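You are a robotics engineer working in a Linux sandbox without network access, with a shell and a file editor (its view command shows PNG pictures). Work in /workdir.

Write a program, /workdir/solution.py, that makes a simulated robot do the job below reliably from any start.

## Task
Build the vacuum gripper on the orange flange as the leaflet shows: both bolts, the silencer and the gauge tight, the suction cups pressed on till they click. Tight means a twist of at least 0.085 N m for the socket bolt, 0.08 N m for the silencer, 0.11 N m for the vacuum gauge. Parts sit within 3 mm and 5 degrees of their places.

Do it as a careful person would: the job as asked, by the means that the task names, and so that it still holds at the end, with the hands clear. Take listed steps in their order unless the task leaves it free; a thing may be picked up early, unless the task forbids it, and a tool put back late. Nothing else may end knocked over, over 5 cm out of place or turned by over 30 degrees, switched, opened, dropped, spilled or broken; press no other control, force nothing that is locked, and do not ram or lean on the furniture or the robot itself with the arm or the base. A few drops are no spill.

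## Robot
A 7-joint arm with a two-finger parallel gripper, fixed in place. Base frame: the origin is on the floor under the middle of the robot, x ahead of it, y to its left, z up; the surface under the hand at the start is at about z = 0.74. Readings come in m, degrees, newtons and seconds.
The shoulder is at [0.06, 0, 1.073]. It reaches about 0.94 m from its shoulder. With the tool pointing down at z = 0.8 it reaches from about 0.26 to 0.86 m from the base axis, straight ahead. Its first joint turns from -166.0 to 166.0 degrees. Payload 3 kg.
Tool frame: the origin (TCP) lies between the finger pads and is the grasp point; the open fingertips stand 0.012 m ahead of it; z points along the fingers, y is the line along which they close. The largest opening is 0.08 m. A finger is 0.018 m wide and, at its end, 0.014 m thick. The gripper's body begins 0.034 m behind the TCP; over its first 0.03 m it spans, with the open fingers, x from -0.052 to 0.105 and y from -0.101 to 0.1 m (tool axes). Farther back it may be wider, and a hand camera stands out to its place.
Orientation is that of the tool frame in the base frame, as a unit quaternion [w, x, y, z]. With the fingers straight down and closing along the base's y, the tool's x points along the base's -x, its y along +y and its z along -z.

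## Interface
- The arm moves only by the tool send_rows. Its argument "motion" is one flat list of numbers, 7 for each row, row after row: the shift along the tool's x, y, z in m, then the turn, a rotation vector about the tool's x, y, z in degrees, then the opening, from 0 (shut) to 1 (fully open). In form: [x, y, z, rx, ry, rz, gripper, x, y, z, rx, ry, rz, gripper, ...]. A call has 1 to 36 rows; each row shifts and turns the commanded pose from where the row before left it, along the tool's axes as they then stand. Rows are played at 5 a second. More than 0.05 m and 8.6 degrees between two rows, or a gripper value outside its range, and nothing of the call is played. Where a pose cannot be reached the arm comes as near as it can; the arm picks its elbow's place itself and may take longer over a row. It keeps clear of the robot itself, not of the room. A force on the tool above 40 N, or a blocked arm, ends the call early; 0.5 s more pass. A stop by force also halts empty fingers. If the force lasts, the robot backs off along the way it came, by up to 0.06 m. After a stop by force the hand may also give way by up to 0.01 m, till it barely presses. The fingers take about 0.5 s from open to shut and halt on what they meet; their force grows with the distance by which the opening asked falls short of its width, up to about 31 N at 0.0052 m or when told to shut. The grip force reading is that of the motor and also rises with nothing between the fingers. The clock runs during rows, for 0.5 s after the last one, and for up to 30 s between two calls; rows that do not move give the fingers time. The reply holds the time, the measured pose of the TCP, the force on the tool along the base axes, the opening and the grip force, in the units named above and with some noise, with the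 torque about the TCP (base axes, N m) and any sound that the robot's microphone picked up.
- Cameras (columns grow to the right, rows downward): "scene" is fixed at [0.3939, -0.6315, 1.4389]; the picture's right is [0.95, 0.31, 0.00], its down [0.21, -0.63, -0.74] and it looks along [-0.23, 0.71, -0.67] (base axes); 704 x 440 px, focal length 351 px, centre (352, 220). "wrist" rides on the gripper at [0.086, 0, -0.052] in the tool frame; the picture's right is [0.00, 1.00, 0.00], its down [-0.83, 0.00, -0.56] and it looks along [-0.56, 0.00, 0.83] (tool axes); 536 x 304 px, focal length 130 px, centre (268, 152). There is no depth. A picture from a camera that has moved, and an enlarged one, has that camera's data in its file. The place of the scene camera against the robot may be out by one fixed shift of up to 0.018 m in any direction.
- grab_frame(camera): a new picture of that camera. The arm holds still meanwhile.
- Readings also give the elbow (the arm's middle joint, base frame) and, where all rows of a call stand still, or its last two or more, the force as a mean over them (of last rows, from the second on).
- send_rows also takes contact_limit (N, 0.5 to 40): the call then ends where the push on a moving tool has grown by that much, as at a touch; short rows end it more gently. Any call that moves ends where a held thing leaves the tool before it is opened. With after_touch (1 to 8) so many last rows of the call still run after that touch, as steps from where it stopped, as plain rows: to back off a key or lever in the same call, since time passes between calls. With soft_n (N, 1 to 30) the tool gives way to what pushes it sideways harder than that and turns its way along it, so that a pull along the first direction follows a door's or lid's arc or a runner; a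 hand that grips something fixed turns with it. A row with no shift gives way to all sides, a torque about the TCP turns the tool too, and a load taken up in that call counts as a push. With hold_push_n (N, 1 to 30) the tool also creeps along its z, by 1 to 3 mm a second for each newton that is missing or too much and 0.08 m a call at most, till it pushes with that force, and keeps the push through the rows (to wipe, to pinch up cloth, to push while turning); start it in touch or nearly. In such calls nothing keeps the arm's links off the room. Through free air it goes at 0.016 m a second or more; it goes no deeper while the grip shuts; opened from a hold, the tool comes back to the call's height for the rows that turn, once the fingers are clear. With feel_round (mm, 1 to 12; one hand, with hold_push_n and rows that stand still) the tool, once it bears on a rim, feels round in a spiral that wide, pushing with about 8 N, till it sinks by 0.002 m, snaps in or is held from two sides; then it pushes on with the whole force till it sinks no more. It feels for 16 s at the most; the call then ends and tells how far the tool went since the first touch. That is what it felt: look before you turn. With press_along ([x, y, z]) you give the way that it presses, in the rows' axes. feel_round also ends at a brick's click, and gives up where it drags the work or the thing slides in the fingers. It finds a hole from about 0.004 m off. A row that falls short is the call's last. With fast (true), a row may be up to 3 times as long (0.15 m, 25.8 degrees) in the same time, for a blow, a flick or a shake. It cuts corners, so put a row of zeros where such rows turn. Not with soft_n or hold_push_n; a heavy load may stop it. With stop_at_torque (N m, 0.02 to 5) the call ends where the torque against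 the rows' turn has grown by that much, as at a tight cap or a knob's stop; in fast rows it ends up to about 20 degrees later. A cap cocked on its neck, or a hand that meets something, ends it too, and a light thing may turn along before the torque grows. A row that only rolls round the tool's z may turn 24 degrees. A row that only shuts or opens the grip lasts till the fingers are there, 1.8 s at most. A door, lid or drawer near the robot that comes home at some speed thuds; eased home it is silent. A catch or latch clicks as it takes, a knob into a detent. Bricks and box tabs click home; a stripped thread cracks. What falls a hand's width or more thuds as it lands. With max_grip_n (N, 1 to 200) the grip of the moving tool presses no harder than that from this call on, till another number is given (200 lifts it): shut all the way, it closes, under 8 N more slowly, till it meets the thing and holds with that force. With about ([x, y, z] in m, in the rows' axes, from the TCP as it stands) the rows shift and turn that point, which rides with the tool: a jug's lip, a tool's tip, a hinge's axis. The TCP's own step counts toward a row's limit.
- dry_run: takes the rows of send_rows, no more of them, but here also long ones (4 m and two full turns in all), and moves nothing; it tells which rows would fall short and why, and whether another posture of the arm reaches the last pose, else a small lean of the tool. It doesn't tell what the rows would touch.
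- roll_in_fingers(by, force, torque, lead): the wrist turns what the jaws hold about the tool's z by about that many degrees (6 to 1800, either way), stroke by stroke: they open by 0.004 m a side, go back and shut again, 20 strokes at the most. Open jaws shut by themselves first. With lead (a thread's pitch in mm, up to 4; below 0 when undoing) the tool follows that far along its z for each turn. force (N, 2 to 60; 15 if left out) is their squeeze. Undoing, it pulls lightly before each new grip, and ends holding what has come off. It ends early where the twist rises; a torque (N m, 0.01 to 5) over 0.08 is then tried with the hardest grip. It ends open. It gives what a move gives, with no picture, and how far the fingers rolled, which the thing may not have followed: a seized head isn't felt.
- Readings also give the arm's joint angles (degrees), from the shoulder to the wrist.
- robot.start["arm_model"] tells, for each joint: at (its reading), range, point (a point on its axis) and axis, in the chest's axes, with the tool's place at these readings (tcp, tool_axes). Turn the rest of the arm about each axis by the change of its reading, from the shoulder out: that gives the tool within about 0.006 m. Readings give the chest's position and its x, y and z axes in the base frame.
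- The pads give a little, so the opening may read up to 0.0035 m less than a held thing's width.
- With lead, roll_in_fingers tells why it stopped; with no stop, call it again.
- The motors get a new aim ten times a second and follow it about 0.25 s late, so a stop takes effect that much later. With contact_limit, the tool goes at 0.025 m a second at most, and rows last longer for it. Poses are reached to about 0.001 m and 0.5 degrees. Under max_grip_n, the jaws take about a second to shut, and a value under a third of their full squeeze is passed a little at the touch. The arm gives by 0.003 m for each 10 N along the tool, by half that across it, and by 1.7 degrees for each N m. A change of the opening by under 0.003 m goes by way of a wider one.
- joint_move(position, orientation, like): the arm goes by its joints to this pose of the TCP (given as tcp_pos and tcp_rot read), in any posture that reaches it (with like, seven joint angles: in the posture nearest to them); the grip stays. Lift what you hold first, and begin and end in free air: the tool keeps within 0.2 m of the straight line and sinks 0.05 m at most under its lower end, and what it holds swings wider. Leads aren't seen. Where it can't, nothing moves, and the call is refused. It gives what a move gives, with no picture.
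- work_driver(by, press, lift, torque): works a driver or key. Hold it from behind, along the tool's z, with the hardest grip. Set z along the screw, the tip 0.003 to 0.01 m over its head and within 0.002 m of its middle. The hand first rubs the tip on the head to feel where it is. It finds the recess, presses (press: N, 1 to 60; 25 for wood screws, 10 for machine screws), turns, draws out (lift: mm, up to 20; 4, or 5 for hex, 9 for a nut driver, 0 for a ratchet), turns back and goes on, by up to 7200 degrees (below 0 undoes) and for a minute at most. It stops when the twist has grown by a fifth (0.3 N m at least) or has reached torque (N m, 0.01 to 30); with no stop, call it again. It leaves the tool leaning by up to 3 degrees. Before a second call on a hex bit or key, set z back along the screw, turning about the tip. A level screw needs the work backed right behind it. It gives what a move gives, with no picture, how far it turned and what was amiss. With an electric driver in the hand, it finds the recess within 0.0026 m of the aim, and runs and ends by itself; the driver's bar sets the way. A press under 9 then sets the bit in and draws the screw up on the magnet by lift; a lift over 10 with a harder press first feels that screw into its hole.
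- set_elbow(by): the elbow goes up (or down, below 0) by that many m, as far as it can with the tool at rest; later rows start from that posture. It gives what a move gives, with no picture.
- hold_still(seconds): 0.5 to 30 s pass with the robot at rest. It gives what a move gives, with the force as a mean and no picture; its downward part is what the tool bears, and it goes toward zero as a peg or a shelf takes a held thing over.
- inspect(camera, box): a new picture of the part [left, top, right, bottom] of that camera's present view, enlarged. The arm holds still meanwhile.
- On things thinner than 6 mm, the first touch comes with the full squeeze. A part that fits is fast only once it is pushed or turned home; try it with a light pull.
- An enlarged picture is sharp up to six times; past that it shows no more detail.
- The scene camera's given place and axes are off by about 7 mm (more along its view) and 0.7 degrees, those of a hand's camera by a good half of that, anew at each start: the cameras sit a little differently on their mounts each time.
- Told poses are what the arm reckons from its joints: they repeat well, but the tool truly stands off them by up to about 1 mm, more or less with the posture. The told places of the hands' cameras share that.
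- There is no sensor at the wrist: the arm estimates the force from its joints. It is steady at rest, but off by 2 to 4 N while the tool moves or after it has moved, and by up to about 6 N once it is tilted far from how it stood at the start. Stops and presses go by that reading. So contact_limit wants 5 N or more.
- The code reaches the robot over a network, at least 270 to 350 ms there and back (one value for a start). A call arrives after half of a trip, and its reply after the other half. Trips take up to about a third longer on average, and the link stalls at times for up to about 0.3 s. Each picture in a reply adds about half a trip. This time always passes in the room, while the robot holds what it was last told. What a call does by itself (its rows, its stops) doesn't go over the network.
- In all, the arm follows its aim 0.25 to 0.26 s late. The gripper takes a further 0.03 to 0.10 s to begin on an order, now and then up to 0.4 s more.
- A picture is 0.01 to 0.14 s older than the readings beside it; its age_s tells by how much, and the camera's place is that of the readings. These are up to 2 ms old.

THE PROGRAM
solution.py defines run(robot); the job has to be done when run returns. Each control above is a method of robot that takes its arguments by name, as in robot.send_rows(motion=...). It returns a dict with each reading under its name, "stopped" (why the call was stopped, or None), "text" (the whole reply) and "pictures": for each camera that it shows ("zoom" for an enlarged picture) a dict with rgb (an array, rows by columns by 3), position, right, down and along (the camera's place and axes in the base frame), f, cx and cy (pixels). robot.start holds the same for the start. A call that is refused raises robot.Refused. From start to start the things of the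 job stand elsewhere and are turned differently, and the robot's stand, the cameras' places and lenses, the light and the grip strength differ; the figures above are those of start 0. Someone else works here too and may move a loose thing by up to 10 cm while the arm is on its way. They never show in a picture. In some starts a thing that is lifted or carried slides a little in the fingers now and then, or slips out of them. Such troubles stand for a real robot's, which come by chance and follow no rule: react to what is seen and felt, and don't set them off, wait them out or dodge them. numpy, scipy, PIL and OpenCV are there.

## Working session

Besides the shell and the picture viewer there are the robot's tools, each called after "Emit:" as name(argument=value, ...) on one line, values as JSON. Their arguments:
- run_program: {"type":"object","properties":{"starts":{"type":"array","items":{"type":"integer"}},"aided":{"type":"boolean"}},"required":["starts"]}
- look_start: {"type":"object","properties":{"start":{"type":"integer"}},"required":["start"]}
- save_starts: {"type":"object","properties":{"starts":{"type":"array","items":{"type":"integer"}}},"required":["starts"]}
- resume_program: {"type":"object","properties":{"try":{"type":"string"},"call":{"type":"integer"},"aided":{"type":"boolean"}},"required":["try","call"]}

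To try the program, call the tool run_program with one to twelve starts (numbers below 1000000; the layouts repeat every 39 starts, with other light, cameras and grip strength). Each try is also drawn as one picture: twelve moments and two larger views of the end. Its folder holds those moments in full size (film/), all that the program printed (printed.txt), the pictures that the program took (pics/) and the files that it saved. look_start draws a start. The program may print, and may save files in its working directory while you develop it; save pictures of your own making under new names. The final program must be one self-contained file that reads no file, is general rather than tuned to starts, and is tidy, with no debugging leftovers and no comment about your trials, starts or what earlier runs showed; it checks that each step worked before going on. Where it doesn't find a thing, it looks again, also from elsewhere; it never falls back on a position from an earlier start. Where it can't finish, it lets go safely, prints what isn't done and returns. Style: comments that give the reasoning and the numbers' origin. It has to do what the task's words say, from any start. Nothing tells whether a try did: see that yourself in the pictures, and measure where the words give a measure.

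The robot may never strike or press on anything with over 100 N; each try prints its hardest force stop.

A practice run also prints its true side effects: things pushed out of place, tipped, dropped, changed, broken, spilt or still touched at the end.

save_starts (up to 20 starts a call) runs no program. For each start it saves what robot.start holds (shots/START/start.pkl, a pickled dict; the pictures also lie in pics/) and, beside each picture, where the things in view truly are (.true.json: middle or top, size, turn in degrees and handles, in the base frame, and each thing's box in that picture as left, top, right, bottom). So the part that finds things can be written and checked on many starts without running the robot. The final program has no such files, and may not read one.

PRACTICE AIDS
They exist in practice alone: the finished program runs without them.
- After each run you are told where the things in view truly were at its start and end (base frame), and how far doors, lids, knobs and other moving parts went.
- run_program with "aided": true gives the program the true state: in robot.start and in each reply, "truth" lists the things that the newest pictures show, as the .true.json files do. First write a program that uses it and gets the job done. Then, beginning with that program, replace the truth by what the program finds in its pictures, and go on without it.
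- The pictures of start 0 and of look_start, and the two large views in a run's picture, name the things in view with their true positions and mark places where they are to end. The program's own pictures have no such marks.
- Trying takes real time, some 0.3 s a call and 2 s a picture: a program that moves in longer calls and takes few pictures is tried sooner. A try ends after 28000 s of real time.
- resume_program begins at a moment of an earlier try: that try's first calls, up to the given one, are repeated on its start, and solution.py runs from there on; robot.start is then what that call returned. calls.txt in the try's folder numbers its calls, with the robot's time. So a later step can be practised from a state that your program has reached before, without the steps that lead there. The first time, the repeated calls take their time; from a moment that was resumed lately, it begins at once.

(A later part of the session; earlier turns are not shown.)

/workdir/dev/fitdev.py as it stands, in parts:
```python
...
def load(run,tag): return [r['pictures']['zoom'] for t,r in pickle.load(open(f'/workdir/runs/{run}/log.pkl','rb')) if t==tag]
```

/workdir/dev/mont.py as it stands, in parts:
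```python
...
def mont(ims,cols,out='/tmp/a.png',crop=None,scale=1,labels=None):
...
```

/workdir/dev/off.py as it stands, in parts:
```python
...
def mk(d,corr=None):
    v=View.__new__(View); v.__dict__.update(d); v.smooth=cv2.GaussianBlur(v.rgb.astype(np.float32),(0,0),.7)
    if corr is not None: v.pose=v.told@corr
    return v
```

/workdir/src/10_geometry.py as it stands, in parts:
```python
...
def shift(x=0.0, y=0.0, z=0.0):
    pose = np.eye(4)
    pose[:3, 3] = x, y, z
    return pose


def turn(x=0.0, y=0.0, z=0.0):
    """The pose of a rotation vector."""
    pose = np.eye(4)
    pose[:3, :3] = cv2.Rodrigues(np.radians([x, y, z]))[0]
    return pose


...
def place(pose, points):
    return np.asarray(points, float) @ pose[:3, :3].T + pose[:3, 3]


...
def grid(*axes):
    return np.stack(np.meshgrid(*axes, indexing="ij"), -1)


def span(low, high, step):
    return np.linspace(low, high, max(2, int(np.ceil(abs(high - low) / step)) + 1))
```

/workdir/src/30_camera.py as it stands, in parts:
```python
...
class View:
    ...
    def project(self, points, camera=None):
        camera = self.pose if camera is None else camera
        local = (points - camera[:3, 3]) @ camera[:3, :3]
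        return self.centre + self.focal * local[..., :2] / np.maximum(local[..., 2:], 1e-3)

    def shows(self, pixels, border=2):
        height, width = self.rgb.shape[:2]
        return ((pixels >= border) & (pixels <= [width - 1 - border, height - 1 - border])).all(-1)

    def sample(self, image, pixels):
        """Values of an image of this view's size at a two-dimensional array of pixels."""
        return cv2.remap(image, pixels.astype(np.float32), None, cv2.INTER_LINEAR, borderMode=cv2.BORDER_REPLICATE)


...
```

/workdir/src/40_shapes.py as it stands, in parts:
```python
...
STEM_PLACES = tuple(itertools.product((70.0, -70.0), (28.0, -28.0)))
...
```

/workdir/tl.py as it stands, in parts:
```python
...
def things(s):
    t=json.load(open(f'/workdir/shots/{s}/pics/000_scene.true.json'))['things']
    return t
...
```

```bash
cd /workdir && cat src/30_camera.py src/40_shapes.py
```

```text
# ---------------------------------------------------------------- pictures

class View:
    """One picture with its camera. The camera's axes are right, down and along."""

    def __init__(self, picture, correction=np.eye(4)):
        self.rgb = picture["rgb"]
        self.focal = picture["f"]
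        self.centre = np.array([picture["cx"], picture["cy"]]) - 0.5  # pixel 0 spans 0 to 1
        self.told = shift(*(1000 * picture["position"]))
        axes = np.stack([picture["right"], picture["down"], picture["along"]], 1)
        self.told[:3, :3] = Rotation.from_matrix(axes).as_matrix()
        self.pose = self.told @ correction
        self.smooth = cv2.GaussianBlur(self.rgb.astype(np.float32), (0, 0), 0.7)

    def project(self, points, camera=None):
        camera = self.pose if camera is None else camera
        local = (points - camera[:3, 3]) @ camera[:3, :3]
        return self.centre + self.focal * local[..., :2] / np.maximum(local[..., 2:], 1e-3)

    def shows(self, pixels, border=2):
        height, width = self.rgb.shape[:2]
        return ((pixels >= border) & (pixels <= [width - 1 - border, height - 1 - border])).all(-1)

    def sample(self, image, pixels):
        """Values of an image of this view's size at a two-dimensional array of pixels."""
        return cv2.remap(image, pixels.astype(np.float32), None, cv2.INTER_LINEAR, borderMode=cv2.BORDER_REPLICATE)


class HandCamera:
    """The wrist camera. `correction` takes its told place to the true one."""

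    FOCAL, CENTRE, SIZE = 130.1, np.array([268.0, 152.0]), np.array([536.0, 304.0])
    # Its told place on the hand: 86 mm out, 52 mm back, looking inward by 34.2 degrees.
    MOUNT = shift(86.4, 0, -52) @ turn(y=-34.17) @ turn(z=90)

    def __init__(self, arm):
        self.arm = arm
        self.correction = np.eye(4)

    def pixels(self, points, tool):
        local = place(invert(tool @ self.MOUNT @ self.correction), points)
        return self.CENTRE + self.FOCAL * local[..., :2] / np.maximum(local[..., 2:], 1e-3)

    def whole(self):
        return View(self.arm.robot.grab_frame(camera="wrist")["pictures"]["wrist"], self.correction)

    def part(self, low, high):
        """An enlarged part of the picture; past six times there is no more detail."""
        size = self.SIZE * np.clip(((high - low) / self.SIZE).max(), 1 / 6, 1)
        low = np.clip((low + high - size) / 2, 0, self.SIZE - size)
        box = [int(round(value)) for value in (*low, *(low + size))]
        return View(self.arm.robot.inspect(camera="wrist", box=box)["pictures"]["zoom"], self.correction)

    def mosaic(self):
        """The picture down to the fingers, put together from four parts enlarged 8/3 times."""
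        tiles = [[self.arm.robot.inspect(camera="wrist", box=[left, top, left + 201, top + 114])["pictures"]["zoom"]
                  for left in (67, 268)] for top in (0, 114)]
        rgb = np.vstack([np.hstack([tile["rgb"] for tile in row]) for row in tiles])
        return View({**tiles[0][0], "rgb": rgb}, self.correction)

    def close_up(self, points):
        pixels = np.clip(self.pixels(points, self.arm.pose), 0, self.SIZE)
        return self.part(pixels.min(0), pixels.max(0))

    def tool_at(self, view):
        """Where the hand stood for a picture."""
        return view.told @ invert(self.MOUNT)


# ---------------------------------------------------------------- shapes of the things

class Shape:
    """A thing as turned bodies and slabs, with the edges that show in pictures.

    turned: (x, y, [(radius, z), ...]) with z rising; their outlines are edges too.
    slabs:  (low corner, high corner).
    rings:  (x, y, z, radius) circles, and lines: (from, to), that show as edges.
    """

    def __init__(self, turned=(), slabs=(), rings=(), lines=(), outlined=True):
        self.cones = [(x, y, *a, *b) for x, y, profile in turned for a, b in zip(profile, profile[1:]) if b[1] > a[1]]
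        self.slabs = [np.array(slab, float) for slab in slabs]
        self.rings, self.lines, self.outlined = list(rings), list(lines), outlined

    def edges(self, eye):
        """Points on the edges, and the edges' directions there, as seen from `eye`."""
        points, along = [], []
        for x, y, z, radius in self.rings:
            angle = np.linspace(0, 2 * np.pi, int(np.clip(5 * radius, 20, 72)), endpoint=False)
            cos, sin = np.cos(angle), np.sin(angle)
            points.append(np.c_[x + radius * cos, y + radius * sin, z + 0 * cos])
            along.append(np.c_[-sin, cos, 0 * cos])
        lines = list(self.lines)
        for x, y, r0, z0, r1, z1 in self.cones if self.outlined else ():
            # A line of sight grazes a cone where the cone's radius at eye level is its tangent's foot.
            grazing = (r0 + (r1 - r0) * (eye[2] - z0) / (z1 - z0)) / max(np.hypot(eye[0] - x, eye[1] - y), 1e-6)
            if z1 - z0 > 2.5 and abs(grazing) < 1:
                for angle in np.arctan2(eye[1] - y, eye[0] - x) + np.arccos(grazing) * np.array([1, -1]):
                    cos, sin = np.cos(angle), np.sin(angle)
                    lines.append(((x + r0 * cos, y + r0 * sin, z0), (x + r1 * cos, y + r1 * sin, z1)))
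        for start, end in np.array(lines, float):
            length = np.linalg.norm(end - start)
            count = int(np.clip(length / 1.5, 2, 30))
            points.append(start + np.outer((np.arange(count) + 0.5) / count, end - start))
            along.append(np.tile((end - start) / length, (count, 1)))
        return np.concatenate(points), np.concatenate(along)

    def contains(self, points, grown=-0.15):
        inside = np.zeros(points.shape[:-1], bool)
        height = points[..., 2]
        for x, y, r0, z0, r1, z1 in self.cones:
            level = (height > z0 - grown) & (height < z1 + grown)
            near = points[level]
            radius = np.interp(near[:, 2], (z0, z1), (r0, r1)) + grown
            inside[level] |= (near[:, 0] - x) ** 2 + (near[:, 1] - y) ** 2 < radius ** 2
        for low, high in self.slabs:
            inside |= ((points > low - grown) & (points < high + grown)).all(-1)
        return inside

    def skin(self, step=3.0):
        """Points all over the surface."""
        points = []
        for x, y, r0, z0, r1, z1 in self.cones:
            hoops = [(np.interp(z, (z0, z1), (r0, r1)), z) for z in span(z0, z1, step)]
            hoops += [(r, z) for edge, z in ((r0, z0), (r1, z1)) for r in span(0, edge, step)[:-1]]
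            for radius, z in hoops:
                angle = span(0, 2 * np.pi, step / max(radius, 0.1))[1:]
                points.append(np.c_[x + radius * np.cos(angle), y + radius * np.sin(angle), z + 0 * angle])
        for low, high in self.slabs:
            block = grid(*(span(a, b, step) for a, b in zip(low, high))).reshape(-1, 3)
            points.append(block[((block == low) | (block == high)).any(1)])
        return np.concatenate(points)


def rod(radius, low, high, x=0.0, y=0.0):
    return x, y, [(radius, low), (radius, high)]


def border(half_x, half_y, z, corner):
    """The four straight edges of a rectangle with rounded corners."""
    return [edge for side in (1, -1) for edge in (
        ((corner - half_x, side * half_y, z), (half_x - corner, side * half_y, z)),
        ((side * half_x, corner - half_y, z), (side * half_x, half_y - corner, z)))]


# All sizes were measured in close-up pictures. Bolts and dowels lie on a circle of 19 mm;
# the thick dowel is on the +y side, and so disc and plate go on in one way only.
BOLT_PLACES = ((19.0, 0.0), (-19.0, 0.0))
STEM_PLACES = tuple(itertools.product((70.0, -70.0), (28.0, -28.0)))
PORT_PLACE = (45.0, 0.0)
FLANGE_TOP = BENCH + 50.0

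# The flange's frame lies in its top face.
FLANGE = Shape(
    turned=[rod(32, -42, -19), rod(29, -19, 0), rod(8, 0, 4), rod(4, 0, 24, y=19), rod(2.5, 0, 24, y=-19)],
    slabs=[((-55, -45, -50), (55, 45, -42))],
    rings=[(0, 0, 0, 28.9)] + [(x, y, 0, 3.1) for x, y in BOLT_PLACES]
    + [(x, y, -40.7, 4.9) for x in (45, -45) for y in (35, -35)],
    outlined=False)
FLANGE_FACE = Shape(turned=[rod(32, -42, -19), rod(29, -19, 0)], rings=[(0, 0, 0, 29), (0, 0, -19, 32), (0, 0, -42, 32)])
DOWELS = Shape(turned=[rod(4, 0, 23, y=19), rod(2.5, 0, 23, y=-19)], rings=[(0, 19, 23, 4), (0, -19, 23, 2.5)])

DISC = Shape(
    turned=[rod(28.4, 0, 14)],
    rings=[(0, 0, 14, 28.4), (0, 0, 0, 28.4), (0, 0, 14, 8.5), (0, 19, 14, 4.4), (0, -19, 14, 2.9)]
    + [(x, y, 14, 3.45) for x, y in BOLT_PLACES])
PLATE = Shape(
    turned=[rod(10, 6, 25.5), rod(7.45, 6, 36.6, *PORT_PLACE), rod(6, 6, 21, x=-45)]
    + [(x, y, [(5, 6), (5, 38.6), (3.3, 38.6), (3.3, 45.5)]) for x, y in STEM_PLACES],
    slabs=[((-84, -41, 0), (84, 41, 6))],
    rings=[(0, 19, 6, 4.3), (0, -19, 6, 2.75), (0, 0, 25.1, 6.2), (*PORT_PLACE, 36.1, 4.6), (*PORT_PLACE, 36.6, 7.45)]
    + [(x, y, 6, 3.35) for x, y in BOLT_PLACES] + [(x, y, 45.2, 3.3) for x, y in STEM_PLACES],
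    lines=border(84, 41, 6, 12))
BOLT = Shape(turned=[(0, 0, [(2.95, 0.5), (2.95, 26), (4.9, 26), (4.9, 31.7)])],
             rings=[(0, 0, 31.7, 4.9), (0, 0, 26, 4.9), (0, 0, 0.5, 2.9)])
CARTRIDGE = Shape(turned=[(0, 0, [(5.85, 1), (5.95, 34.5), (4.5, 36)])],
                  rings=[(0, 0, 36, 2.2), (0, 0, 34.5, 5.95), (0, 0, 1, 5.85)])
SILENCER = Shape(turned=[(0, 0, [(13, 0), (13, 25.7), (11.8, 27)])], rings=[(0, 0, 25.7, 13), (0, 0, 0, 13)])
GAUGE = Shape(turned=[(0, 0, [(4.1, 0), (4.1, 15), (14.6, 15), (14.6, 25.5), (13.5, 27)])],
              rings=[(0, 0, 27, 12.5), (0, 0, 25.5, 14.6), (0, 0, 15.2, 14.6), (0, 0, 0, 4.1)])
CUP = Shape(turned=[(0, 0, [(6.7, 0), (6.7, 11), (13.1, 15.6), (8.5, 19.5), (15, 25.8)])],
            rings=[(0, 0, 25.8, 15), (0, 0, 15.6, 13.1), (0, 0, 0, 6.7)])


def finger_slabs(opening):
    """The fingers in the tool's frame: a 14 mm tip, and a shank that bends outward by 12 mm."""
    slabs = []
    for side in (1, -1):
        for half_x, inner, outer, z0, z1 in ((9, 0, 14, -7, 12), (10, 3, 20, -15, -7), (10.5, 8, 26, -34, -15)):
            y0, y1 = sorted((side * (opening / 2 + inner), side * (opening / 2 + outer)))
            slabs.append(((-half_x, y0, z0), (half_x, y1, z1)))
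    return slabs


# The rest of the hand, from side views: body, the box on its back, camera, the camera's stalk, wrist.
HAND_SLABS = [((-21, -101, -60), (21, 101, -34)), ((-28, -103, -135), (28, 103, -60)),
              ((-54, -19, -85), (-28, 19, -47)), ((74, -19, -88), (111, 19, -51)),
              ((28, -8, -104), (74, 8, -68)), ((-45, -45, -200), (45, 45, -112))]


def hand_shape(opening):
    return Shape(slabs=finger_slabs(opening) + HAND_SLABS[:1])
```

```bash
cd /workdir && cat src/50_fit.py dev/find0.py dev/e5.py dev/dbg.py dev/off.py dev/mont.py tl.py
```

```text
# ---------------------------------------------------------------- fitting shapes to pictures

RAY_STEPS = np.r_[np.arange(1, 10, 1.0), np.arange(10, 130, 2.0)]


def in_sight(points, eye, bodies):
    """Which points none of the (shape, pose) bodies hides from `eye`."""
    rays = eye - points
    rays /= np.linalg.norm(rays, axis=1, keepdims=True)
    path = points[:, None] + rays[:, None] * RAY_STEPS[:, None]
    hidden = np.zeros(len(points), bool)
    for shape, pose in bodies:
        hidden |= shape.contains(place(invert(pose), path)).any(1)
    return ~hidden


class Outline:
    """The edges of a shape that one picture should show, and where it does show them."""

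    def __init__(self, shape, pose, view, others=()):
        self.view = view
        eye = view.pose[:3, 3]
        points, along = shape.edges(place(invert(pose), eye))
        world = place(pose, points)
        keep = in_sight(world, eye, [(shape, pose), *others, *getattr(view, "screens", ())])
        keep &= view.shows(view.project(world))
        self.points, self.along = points[keep], along[keep]
        self.scale = view.focal / np.linalg.norm(pose[:3, 3] - eye)  # pixels per mm

    def drawn(self, pose):
        """Pixels of the edge points and the edges' normals there."""
        pixels = self.view.project(place(pose, self.points))
        tangent = self.view.project(place(pose, self.points + 0.1 * self.along)) - pixels
        tangent /= np.linalg.norm(tangent, axis=1, keepdims=True) + 1e-9
        return pixels, tangent[:, ::-1] * [-1, 1]

    def scores(self, poses, blur):
        """For each pose, how well edges of the right direction lie under the outline (0 to 1)."""
        if not len(self.points):
            return np.zeros(len(poses))
        image = cv2.GaussianBlur(self.view.smooth, (0, 0), max(0.3, blur * self.scale))
        dx, dy = (cv2.Sobel(image, cv2.CV_32F, *order) * (1 + blur * self.scale) / 8 for order in ((1, 0), (0, 1)))
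        field = np.dstack([(dx * dx - dy * dy).sum(2), 2 * (dx * dy).sum(2)])  # the gradient, its angle doubled
        poses = np.array(poses)
        world = self.points @ poses[:, :3, :3].transpose(0, 2, 1) + poses[:, None, :3, 3]
        pixels = self.view.project(world)
        tx, ty = np.moveaxis(self.view.project(world + 0.1 * self.along @ poses[:, :3, :3].transpose(0, 2, 1)) - pixels, -1, 0)
        seen = self.view.sample(field, pixels)
        across = (seen[..., 0] * (ty * ty - tx * tx) - seen[..., 1] * 2 * tx * ty) / (tx * tx + ty * ty + 1e-12)
        strength = np.sqrt(np.maximum(across, 0)) * self.view.shows(pixels)
        return (strength / (strength + 8)).mean(1)

    def match(self, pose, reach):
        """Look across each edge, up to `reach` mm, for the strongest step in colour."""
        pixels, self.normals = self.drawn(pose)
        if not len(pixels):
            self.found, self.weights = pixels, np.zeros(0)
            return
        reach = max(2.0, reach * self.scale)
        offsets = np.arange(-reach - 1, reach + 1.01, 0.5)
        across = pixels[:, None] + self.normals[:, None] * offsets[:, None]
        sideways = self.normals[:, None, ::-1] * [1, -1]
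        profile = sum(self.view.sample(self.view.smooth, across + side * sideways) for side in (-1, 0, 1)) / 3
        slope = np.linalg.norm(profile[:, 2:] - profile[:, :-2], axis=2)
        before, middle, after, offsets = slope[:, :-2], slope[:, 1:-1], slope[:, 2:], offsets[2:-2]
        merit = middle * (middle >= before) * (middle > after) * np.exp(-(offsets / reach) ** 2)
        best = np.arange(len(pixels)), merit.argmax(1)
        bend = np.minimum(before[best] - 2 * middle[best] + after[best], -1e-6)
        offset = offsets[best[1]] + 0.25 * (before[best] - after[best]) / bend
        self.found = pixels + self.normals * offset[:, None]
        # Steps under 4 grey levels a pixel are grain; from 25 on they count in full.
        self.weights = np.minimum(1, middle[best] / 25) * (middle[best] > 4) * (merit[best] > 0)

    def misses(self, pose, camera=None):
        return ((self.view.project(place(pose, self.points), camera) - self.found) * self.normals).sum(1)

    def borne_out(self, pose):
        """Which edge points have a picture edge within 0.3 mm (or a pixel)."""
        return (self.weights > 0) & (np.abs(self.misses(pose)) < max(1.0, 0.3 * self.scale))


def solve_robustly(misses, weights, spread, start, slack):
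    """Gauss-Newton with Cauchy weights; `spread` is how far each value is expected from zero."""
    values, free = start.copy(), np.flatnonzero(spread)
    for _ in range(4):
        now = misses(values)
        effect = np.stack([(misses(values + 0.01 * np.eye(len(values))[i]) - now) / 0.01 for i in free], 1)
        # Neighbouring edge points err alike, so each counts as if it were 2 pixels uncertain.
        weight = weights / (1 + (now / slack) ** 2) / 2.0 ** 2
        prior = np.diag(1 / spread[free] ** 2)
        values[free] -= np.linalg.solve(effect.T * weight @ effect + prior,
                                        effect.T * weight @ now + prior @ values[free])
    return values


class Fit:
    """A shape's pose fitted to pictures. `support` is the share of its edges that they bear out."""

    def __init__(self, shape, pose, views, spread, others=(), reaches=(1.5, 0.8, 0.5, 0.4), about=np.eye(4)):
        spread, values = np.array(spread, float), np.zeros(6)
        pivot, back = pose @ about, invert(about)
        for round_, reach in enumerate(reaches):
            if round_ in (0, 2):
                self.outlines = [Outline(shape, pose, view, others) for view in views]
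            for outline in self.outlines:
                outline.match(pose, reach)
            values = solve_robustly(
                lambda six: np.concatenate([outline.misses(pivot @ nudge(six) @ back) for outline in self.outlines]),
                np.concatenate([outline.weights for outline in self.outlines]), spread, values, max(0.6, 1.5 * reach))
            pose = pivot @ nudge(values) @ back
        good = np.concatenate([outline.borne_out(pose) for outline in self.outlines])
        self.pose, self.change = pose, values
        self.support = good.sum() / max(len(good), 20)


def best_of(shape, poses, views, others=(), blur=0.4):
    """The pose, of many that are alike, under which the pictures show the most of a shape."""
    middle = poses[len(poses) // 2]
    scores = sum(Outline(shape, middle, view, others).scores(poses, blur) for view in views)
    return poses[int(np.argmax(scores))]


def shifted(pose, reach, step):
    """A pose moved about on the bench."""
    return [shift(x, y) @ pose for x in span(-reach, reach, step) for y in span(-reach, reach, step)]


def spun(pose, reach, step):
    return [pose @ turn(z=angle) for angle in span(-reach, reach, step)]


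def search(shape, pose, views, reach, others=()):
    """Slide a shape over the bench, coarsely and then finely, to where it shows best."""
    step = max(0.7, reach / 20)
    pose = best_of(shape, shifted(pose, reach, step), views, others, blur=step / 2)
    return best_of(shape, shifted(pose, 1.5 * step, step / 2), views, others, blur=step / 4)


def calibrate(views, flange):
    """The hand camera's correction and the flange's pose, from pictures of the flange all round.

    Turning the wrist over a fixed thing shows where the camera sits against the hand's axis.
    Its height cannot be told from the flange's, so the flange is held at its known height.
    """
    outlines = []
    for view in views:
        guesses = [search(FLANGE, raised(flange, by), [view], 24) for by in (-7, 0, 7)]
        fit = max((Fit(FLANGE, guess, [view], (5, 5, 5, 1, 1, 3), reaches=(2.5, 1.5, 0.8, 0.5)) for guess in guesses),
                  key=lambda fit: fit.support)
        if fit.support > 0.6:
            outlines += fit.outlines
    if len(outlines) < len(views) - 1:
        raise Trouble("the flange does not show well enough to calibrate the hand camera")

    def misses(values):
        return np.concatenate([outline.misses(flange @ nudge(values[6:]), outline.view.told @ nudge(values[:6]))
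                               for outline in outlines])

    values = np.zeros(12)
    weights = np.concatenate([outline.weights for outline in outlines])
    for slack in (30, 3, 0.8):
        values = solve_robustly(misses, weights, np.array([5, 5, 5, 1, 1, 1, 20, 20, 0, 0, 0, 5.0]), values, slack)
    return nudge(values[:6]), flange @ nudge(values[6:]), np.median(np.abs(misses(values)))


def find_flange(views):
    ground = grid(span(-300, 1000, 4), span(-900, 1000, 4), [BENCH + 22])[:, :, 0]
    out=[]
    for view in views:
        pixels = view.project(ground)
        r, g, b = np.moveaxis(np.log(view.sample(view.smooth, pixels) + 8), -1, 0)
        seen = view.shows(pixels)
        orange = seen & (r - g > 0.5) & (r - g < 1.3) & (g - b > 0.15)
        blue = seen & (b - r > 0.08) & (b - g > -0.02)
        d = np.hypot(*np.moveaxis(grid(span(-120, 120, 4), span(-120, 120, 4)), -1, 0))
        def share(mask, k):
            return cv2.filter2D(mask.astype(np.float32), -1, (k / k.sum()).astype(np.float32))
        ring=(d > 70) & (d < 115)
        score = np.minimum(share(orange, d < 42),.15) * share(blue, ring)**3
        score=cv2.GaussianBlur(score,(0,0),3)
        i = np.unravel_index(score.argmax(), score.shape)
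        out.append((score.max(), ground[i]))
    return out
def run(robot):
    arm=Arm(robot); cam=HandCamera(arm); D={'truth':robot.start.get('truth')}
    s,F=find_flange([View(robot.start['pictures']['wrist'])])[0]
    az=azimuth(F-arm.shoulder)
    out=np.array([np.cos(np.radians(az)),np.sin(np.radians(az)),0])
    F[2]=FLANGE_TOP
    arm.go(hand_pose(F-20*out+[0,0,200],az+180),speed=200)
    v=cam.close_up(F+grid([-90,90],[-90,90],[-40,0]).reshape(-1,3)); D['first']=v
    pose=search(FLANGE_FACE,shift(*F),[v],55)
    pose=best_of(FLANGE,spun(pose@turn(z=az-90),90,1.5),[v],blur=.8)
    f=Fit(FLANGE,pose,[v],[3,3,5,0,0,3]); pose=f.pose
    pose=shift(z=FLANGE_TOP-pose[2,3])@pose
    D['cal']=[];D['flange0']=pose
    for psi,back,up in ((90,0,95),(0,0,95),(0,70,110),(-90,70,95),(-90,0,95),(-180,0,95)):
        yaw=az+180-psi
        arm.go(hand_pose(pose[:3,3]+[0,0,up],yaw)@shift(x=-back),speed=200)
        v=cam.close_up(place(pose,grid([-55,55],[-45,45],[-42,0]).reshape(-1,3))); D['cal'].append(v)
    cam.correction,pose,m=calibrate(D['cal'],pose); D['flange']=pose
    print('flange',pose[:2,3].round(1),round(azimuth(pose[:,0]),2),round(m,2),cam.correction[:3,3].round(1))
    D['survey']=[]
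    fy=azimuth(pose[:,0])
    for x in (-170,40,250):
        P=place(pose,(x,-30,230)); d=P-arm.shoulder; d[2]=0; n=np.linalg.norm(d)
        if n>740: P-=d/n*(n-740)
        T=hand_pose(P,fy-90)
        if arm.posture(T) is None: print('no posture',x); continue
        arm.go(T,speed=200); arm.call('hold_still',seconds=.5)
        D['survey'].append(cam.mosaic())
    for k,v in list(D.items()):
        if k in('cal','survey'): D[k]=[{a:b for a,b in x.__dict__.items() if a!='smooth'} for x in v]
    D['first']={a:b for a,b in D['first'].__dict__.items() if a!='smooth'}
    dump('data',D)
import pickle, time as _time
from PIL import Image as _Image
DBG=[]
def dump(name,obj): pickle.dump(obj,open(name+'.pkl','wb'))
def overlay(fit,name=None):
    ims=[]
    for o in fit.outlines:
        im=cv2.resize(o.view.rgb,None,fx=2,fy=2,interpolation=cv2.INTER_CUBIC)
        for a,g in zip(o.drawn(fit.pose)[0],o.borne_out(fit.pose)):
            cv2.circle(im,(int(round((a[0]*2+.5)*16)),int(round((a[1]*2+.5)*16))),16,(255,255,0) if g else (255,0,255),-1,cv2.LINE_AA,4)
        ims.append(im)
    if name: _Image.fromarray(np.hstack(ims)).save(name+'.jpg',quality=88)
    return ims
import pickle,glob,sys,time
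sys.path.insert(0,'/workdir/dev')
from mont import mont
exec(''.join(open(f).read() for f in sorted(glob.glob('/workdir/src/*.py')))+open('/workdir/dev/dbg.py').read())
np.set_printoptions(suppress=True,linewidth=200,precision=2)
def mk(d,corr=None):
    v=View.__new__(View); v.__dict__.update(d); v.smooth=cv2.GaussianBlur(v.rgb.astype(np.float32),(0,0),.7)
    if corr is not None: v.pose=v.told@corr
    return v
import numpy as np
from PIL import Image, ImageDraw
def mont(ims,cols,out='/tmp/a.png',crop=None,scale=1,labels=None):
    ims=[Image.fromarray(i) if isinstance(i,np.ndarray) else i for i in ims]
    if crop: ims=[i.crop(crop) for i in ims]
    if scale!=1: ims=[i.resize((int(i.size[0]*scale),int(i.size[1]*scale)),Image.LANCZOS) for i in ims]
    W=max(i.size[0] for i in ims);H=max(i.size[1] for i in ims)
    o=Image.new('RGB',(W*cols,H*((len(ims)+cols-1)//cols)))
    for i,im in enumerate(ims):
        o.paste(im,((i%cols)*W,(i//cols)*H))
        if labels: ImageDraw.Draw(o).text(((i%cols)*W+3,(i//cols)*H+2),str(labels[i]),fill=(255,255,0))
    o.save(out)
import json,numpy as np
def things(s):
    t=json.load(open(f'/workdir/shots/{s}/pics/000_scene.true.json'))['things']
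    return t
if __name__=='__main__':
  from collections import Counter
  c=Counter()
  for s in range(39):
    t=things(s)
    for x in t: c[(x['name'],tuple(x['size']),x['tilt'],tuple(x['foot_top_z']))]+=1
    print(s,' '.join(f"{x['name'].split()[-1][:4]}({x['centre'][0]:.2f},{x['centre'][1]:.2f})" for x in t), 'rmin/max %.2f %.2f'%(min(np.hypot(*x['centre'][:2]) for x in t),max(np.hypot(*x['centre'][:2]) for x in t)))
  for k,v in sorted(c.items()): print(k,v)
```

View /workdir/start0/pics/000_scene.png

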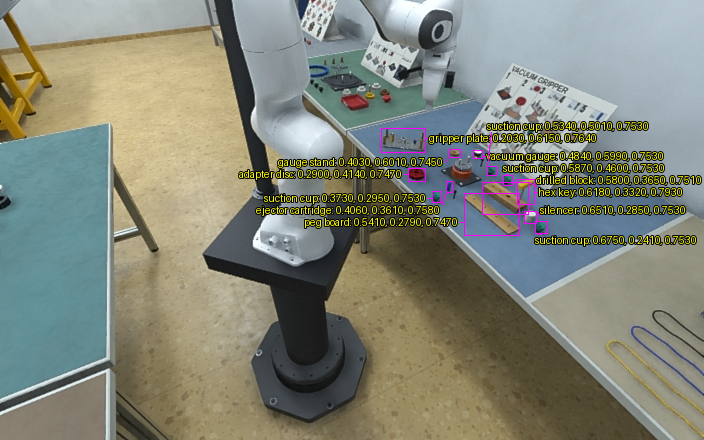

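```bash
cd /workdir && cat > /tmp/v.py <<'E'
exec(open('/workdir/dev/off.py').read())
D=pickle.load(open('/workdir/runs/009_start5/data.pkl','rb'))
mont([d['rgb'] for d in D['survey']],1,'/tmp/a.png')
import tl
for t in tl.things(5): print(t)
E
PYTHONPATH=/workdir python3 /tmp/v.py | cut -c1-400
```

```text
Traceback (most recent call last):
  File "/tmp/v.py", line 1, in <module>
    exec(open('/workdir/dev/off.py').read())
    ~~~~^^^^^^^^^^^^^^^^^^^^^^^^^^^^^^^^^^^^
  File "<string>", line 4, in <module>
  File "<string>", line 9, in <module>
ModuleNotFoundError: No module named 'cv2'
```

View /tmp/a.png

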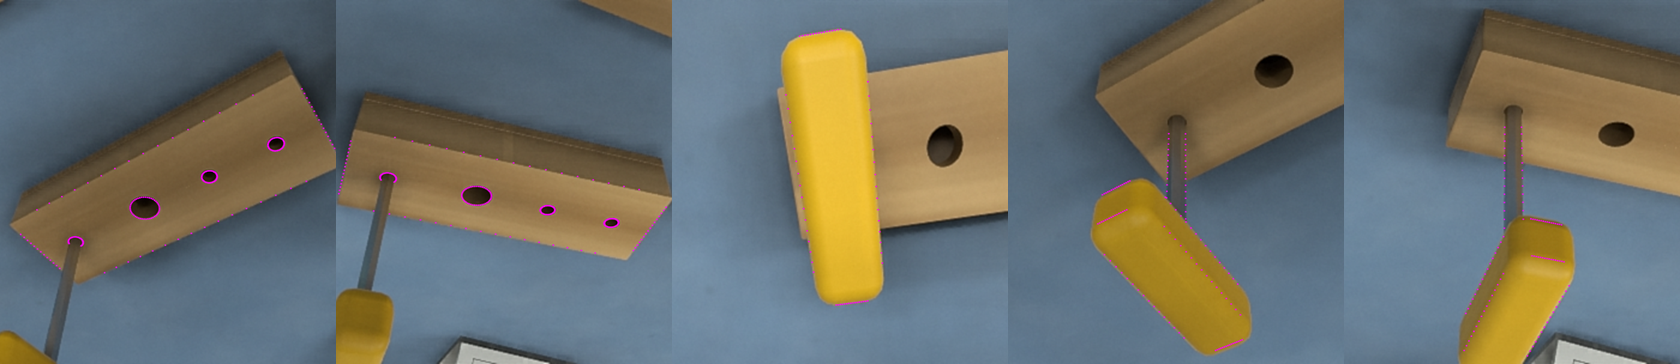

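```bash
cd /workdir && echo $PYTHONPATH && sed -i "s#sys.path.insert(0,'/workdir/dev')#sys.path[:0]=['/workdir/dev','/workdir']#" dev/off.py && python3 /tmp/v.py | cut -c1-300
```

```text
{'name': 'adapter disc', 'centre': [0.001, 0.597, 0.747], 'size': [0.057, 0.057, 0.014], 'yaw': 80.0, 'tilt': 0, 'foot_top_z': [0.74, 0.754], 'box': [360, 248, 385, 274]}
{'name': 'gripper plate', 'centre': [-0.115, 0.601, 0.764], 'size': [0.168, 0.082, 0.047], 'yaw': 86.0, 'tilt': 0, 'foot_top_z': [0.74, 0.787], 'box': [398, 233, 448, 312]}
{'name': 'ejector cartridge', 'centre': [0.223, 0.662, 0.758], 'size': [0.012, 0.012, 0.036], 'yaw': -48.0, 'tilt': 0, 'foot_top_z': [0.74, 0.776], 'box': [265, 269, 274, 275]}
{'name': 'socket bolt', 'centre': [0.183, 0.777, 0.756], 'size': [0.01, 0.01, 0.032], 'yaw': -113.0, 'tilt': 0, 'foot_top_z': [0.74, 0.772]}
{'name': 'silencer', 'centre': [0.174, 0.566, 0.753], 'size': [0.026, 0.026, 0.027], 'yaw': -3.0, 'tilt': 0, 'foot_top_z': [0.74, 0.767], 'box': [294, 228, 307, 241]}
{'name': 'vacuum gauge', 'centre': [0.032, 0.765, 0.753], 'size': [0.029, 0.029, 0.027], 'yaw': 114.0, 'tilt': 0, 'foot_top_z': [0.74, 0.767], 'box': [339, 329, 353, 344]}
{'name': 'suction cup', 'centre': [0.182, 0.667, 0.761], 'size': [0.03, 0.03, 0.026], 'yaw': 176.0, 'tilt': 0, 'foot_top_z': [0.748, 0.774], 'box': [278, 271, 292, 285]}
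{'name': 'suction cup', 'centre': [0.027, 0.654, 0.753], 'size': [0.03, 0.03, 0.026], 'yaw': -77.0, 'tilt': 180, 'foot_top_z': [0.74, 0.766], 'box': [350, 277, 363, 291]}
{'name': 'suction cup', 'centre': [0.088, 0.722, 0.753], 'size': [0.03, 0.03, 0.026], 'yaw': -155.0, 'tilt': 0, 'foot_top_z': [0.74, 0.766], 'box': [317, 304, 331, 319]}
{'name': 'suction cup', 'centre': [0.144, 0.5, 0.753], 'size': [0.03, 0.03, 0.026], 'yaw': -46.0, 'tilt': 0, 'foot_top_z': [0.74, 0.766], 'box': [312, 201, 325, 214]}
{'name': 'peg board', 'centre': [0.335, 0.58, 0.747], 'size': [0.19, 0.044, 0.015], 'yaw': 0.0, 'tilt': 0, 'foot_top_z': [0.74, 0.755], 'box': [189, 212, 274, 245]}
{'name': 'hex key', 'centre': [0.374, 0.68, 0.793], 'size': [0.018, 0.056, 0.096], 'yaw': -34.0, 'tilt': 0, 'foot_top_z': [0.745, 0.841], 'box': [168, 255, 202, 280]}
{'name': 'drilled block', 'centre': [0.333, 0.708, 0.751], 'size': [0.136, 0.048, 0.022], 'yaw': -34.0, 'tilt': 0, 'foot_top_z': [0.74, 0.762], 'box': [187, 255, 247, 315]}
```

View /tmp/a.png

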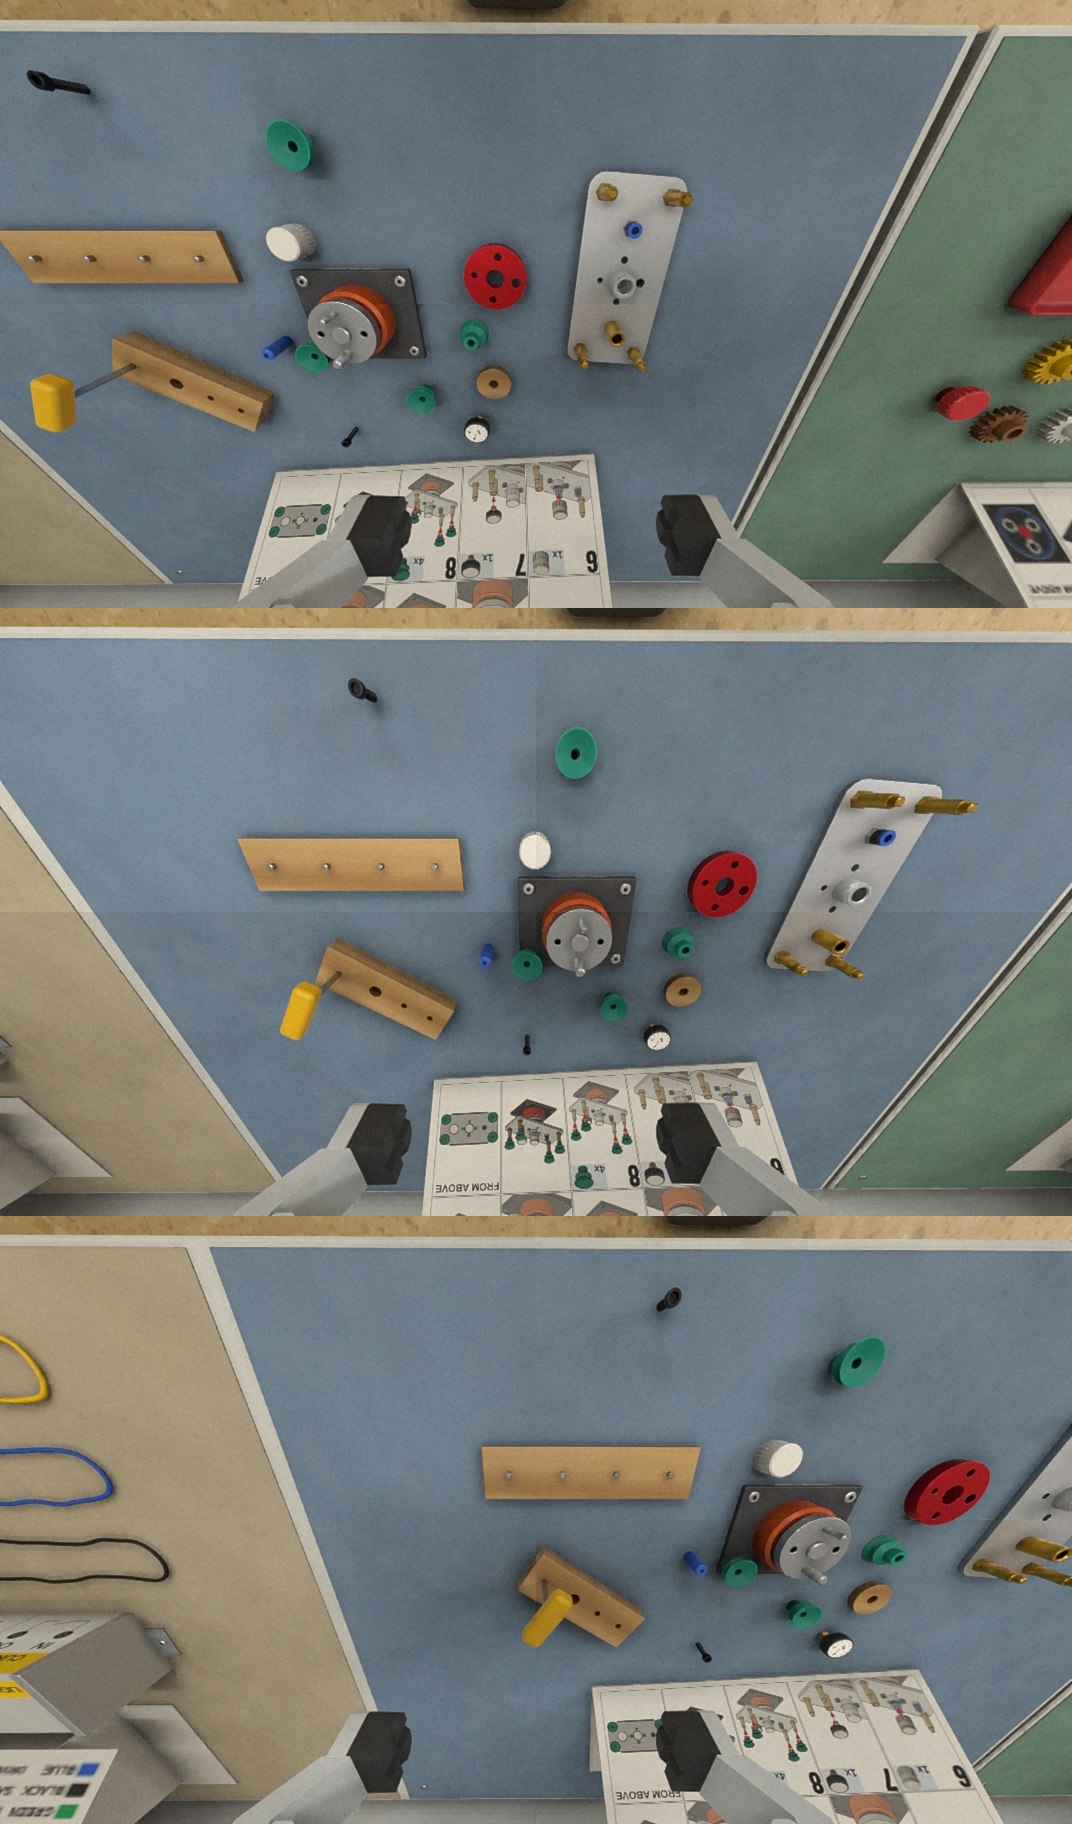

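```bash
cd /workdir && cat > dev/surv.py <<'E'
exec(open('/workdir/dev/off.py').read())
import tl
XB={1:[(524,208)],5:[(292,466)],7:[(641,287),(470,251)],14:[(443,582),(555,267)],17:[(493,524),(321,369)],18:[(745,443),(838,398)],20:[(443,318),(529,562)],31:[(864,-3),(582,-50)],34:[(529,488),(598,414)],38:[(371,-36),(519,396)]}
def load(s):
    D=pickle.load(open(f'/workdir/runs/009_start{s}/data.pkl','rb'))
    views=[mk(d) for d in D['survey']]
    T=[(t['name'],1000*np.array(t['centre']),t['yaw'],t['tilt'],1000*t['foot_top_z'][0]) for t in tl.things(s)]
    for b in XB.get(s,[]):
        if not any(n=='socket bolt' and np.hypot(*(c[:2]-b))<5 for n,c,*_ in T): T.append(('socket bolt',np.array([*b,756.]),0,0,740))
    return D['flange'],views,T
STARTS=[1,3,5,7,9,14,17,18,20,31,34,38]
E
cat > /tmp/v.py <<'E'
exec(open('/workdir/dev/surv.py').read())
from collections import defaultdict
S=defaultdict(list)
ring=lambda r,z,x=0,y=0:[(x+r*np.cos(a),y+r*np.sin(a),z) for a in np.arange(0,6.28,.5)]
spots={'adapter disc':{'red':ring(12.5,14)+ring(25.5,14)},'gripper plate':{'plate':[(x,y,6) for x in(-60,-30,25,60) for y in(-18,18)],'brass':[(x,y,z) for x,y in STEM_PLACES for z in (15,25,35)]},
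'ejector cartridge':{'blue':[(0,0,z) for z in range(10,26,3)]},'socket bolt':{'black':[(0,0,z) for z in range(18,30,2)]},'silencer':{'white':ring(7,27)},'vacuum gauge':{'dial':ring(7,27),'bezel':ring(13.8,26)},
'suction cup':{'green':ring(9,20)},'peg board':{'board':[(x,y,15) for x in(-80,-45,0,45,80) for y in(-12,12)]},'hex key':{'yellow':[(0,y,91) for y in range(-18,19,6)]},'drilled block':{'block':[(x,y,22) for x in(-55,-35,0,30) for y in(-15,15)]}}
for s in STARTS:
    F,views,T=load(s)
    for v in views:
        L=np.log(v.smooth+8)
        px=v.project(place(F,grid(span(-200,300,10),span(-200,150,10),[-50])[:,:,0]))
        bench=np.median(v.sample(L,px)[v.shows(px)],0)
        S['benchabs'].append(np.r_[bench[1],bench[0]-bench[1],bench[2]-bench[1]])
        def add(k,pts):
            px=v.project(pts)
            if v.shows(px).all():
                c=np.median(v.sample(L,px[None])[0],0)-bench
                S[k].append([c[1],c[0]-c[1],c[2]-c[1]])
        for n,c,yaw,tilt,z in T:
            for k,p in spots.get(n,{}).items():
                if not tilt: add(k,place(shift(c[0],c[1],z)@turn(z=yaw),p))
        add('orange',place(F,ring(30.5,-19)));add('base',place(F,[(48,0,-42),(-48,0,-42),(48,15,-42),(-48,-15,-42)]));add('leaflet',place(F,[(x,280,40) for x in range(-100,100,20)]))
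        for x,y in((-150,-200),(300,-200),(300,100),(-150,150),(70,0)): add('bench',place(F,ring(15,-50,x,y)))
for k,a in S.items():
    a=np.array(a); print(f'{k:9s}',len(a),*[np.percentile(a[:,i],[2,15,50,85,98]) for i in range(3)])
ims=[]
for s in (3,9,17,18,31,38):
    F,views,T=load(s); ims.append(views[1].rgb)
mont(ims,2,scale=.75)
E
python3 /tmp/v.py
```

```text
benchabs  36 [4.67 4.69 4.79 4.91 4.98] [-0.22 -0.19 -0.15 -0.12 -0.08] [0.02 0.04 0.06 0.1  0.16]
red       33 [-1.49 -1.42 -1.19 -0.99 -0.69] [1.41 1.53 1.71 1.73 1.76] [-0.01  0.01  0.04  0.06  0.07]
plate     25 [0.07 0.11 0.24 0.34 0.38] [0.11 0.13 0.14 0.15 0.16] [-0.14 -0.13 -0.11 -0.09 -0.05]
brass     23 [-0.44 -0.37 -0.16 -0.07  0.06] [0.33 0.36 0.38 0.4  0.41] [-1.08 -1.05 -0.97 -0.83 -0.64]
blue      36 [-0.79 -0.72 -0.61 -0.38 -0.05] [-0.55 -0.52 -0.46 -0.32 -0.05] [0.25 0.47 0.55 0.59 0.61]
white     34 [0.41 0.46 0.58 0.62 0.66] [0.12 0.13 0.15 0.16 0.2 ] [-0.18 -0.15 -0.14 -0.11 -0.1 ]
dial      35 [0.5  0.54 0.63 0.7  0.76] [0.12 0.13 0.15 0.16 0.17] [-0.14 -0.14 -0.12 -0.09 -0.08]
bezel     35 [-0.61 -0.45 -0.27 -0.09  0.02] [0.01 0.03 0.07 0.1  0.12] [-0.12 -0.09 -0.05 -0.    0.03]
green     120 [-0.23 -0.12 -0.01  0.07  0.16] [-1.06 -1.   -0.92 -0.83 -0.75] [-0.26 -0.25 -0.23 -0.21 -0.19]
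yellow    26 [0.1  0.13 0.3  0.4  0.44] [0.33 0.36 0.37 0.38 0.39] [-1.61 -1.58 -1.46 -1.41 -1.37]
board     25 [-0.03  0.05  0.1   0.13  0.15] [0.33 0.34 0.35 0.36 0.37] [-0.51 -0.49 -0.46 -0.43 -0.41]
block     21 [0.02 0.03 0.11 0.18 0.22] [0.33 0.34 0.34 0.36 0.37] [-0.52 -0.51 -0.5  -0.47 -0.45]
black     66 [-1.68 -1.48 -1.29 -1.09 -0.84] [-0.    0.05  0.09  0.13  0.15] [-0.03 -0.01  0.02  0.05  0.1 ]
orange    36 [-0.33 -0.31 -0.2  -0.11 -0.08] [0.3  0.38 0.45 0.59 0.65] [-0.49 -0.43 -0.35 -0.26 -0.2 ]
base      36 [-0.71 -0.67 -0.58 -0.48 -0.36] [0.1  0.11 0.13 0.14 0.17] [-0.11 -0.1  -0.08 -0.05 -0.04]
leaflet   36 [-0.22  0.02  0.4   0.52  0.63] [-0.09  0.09  0.14  0.16  0.16] [-0.22 -0.15 -0.13 -0.1  -0.08]
bench     110 [-0.28 -0.19 -0.02  0.08  0.35] [-0.05 -0.03 -0.02  0.01  0.36] [-1.5  -0.    0.03  0.06  0.08]
```

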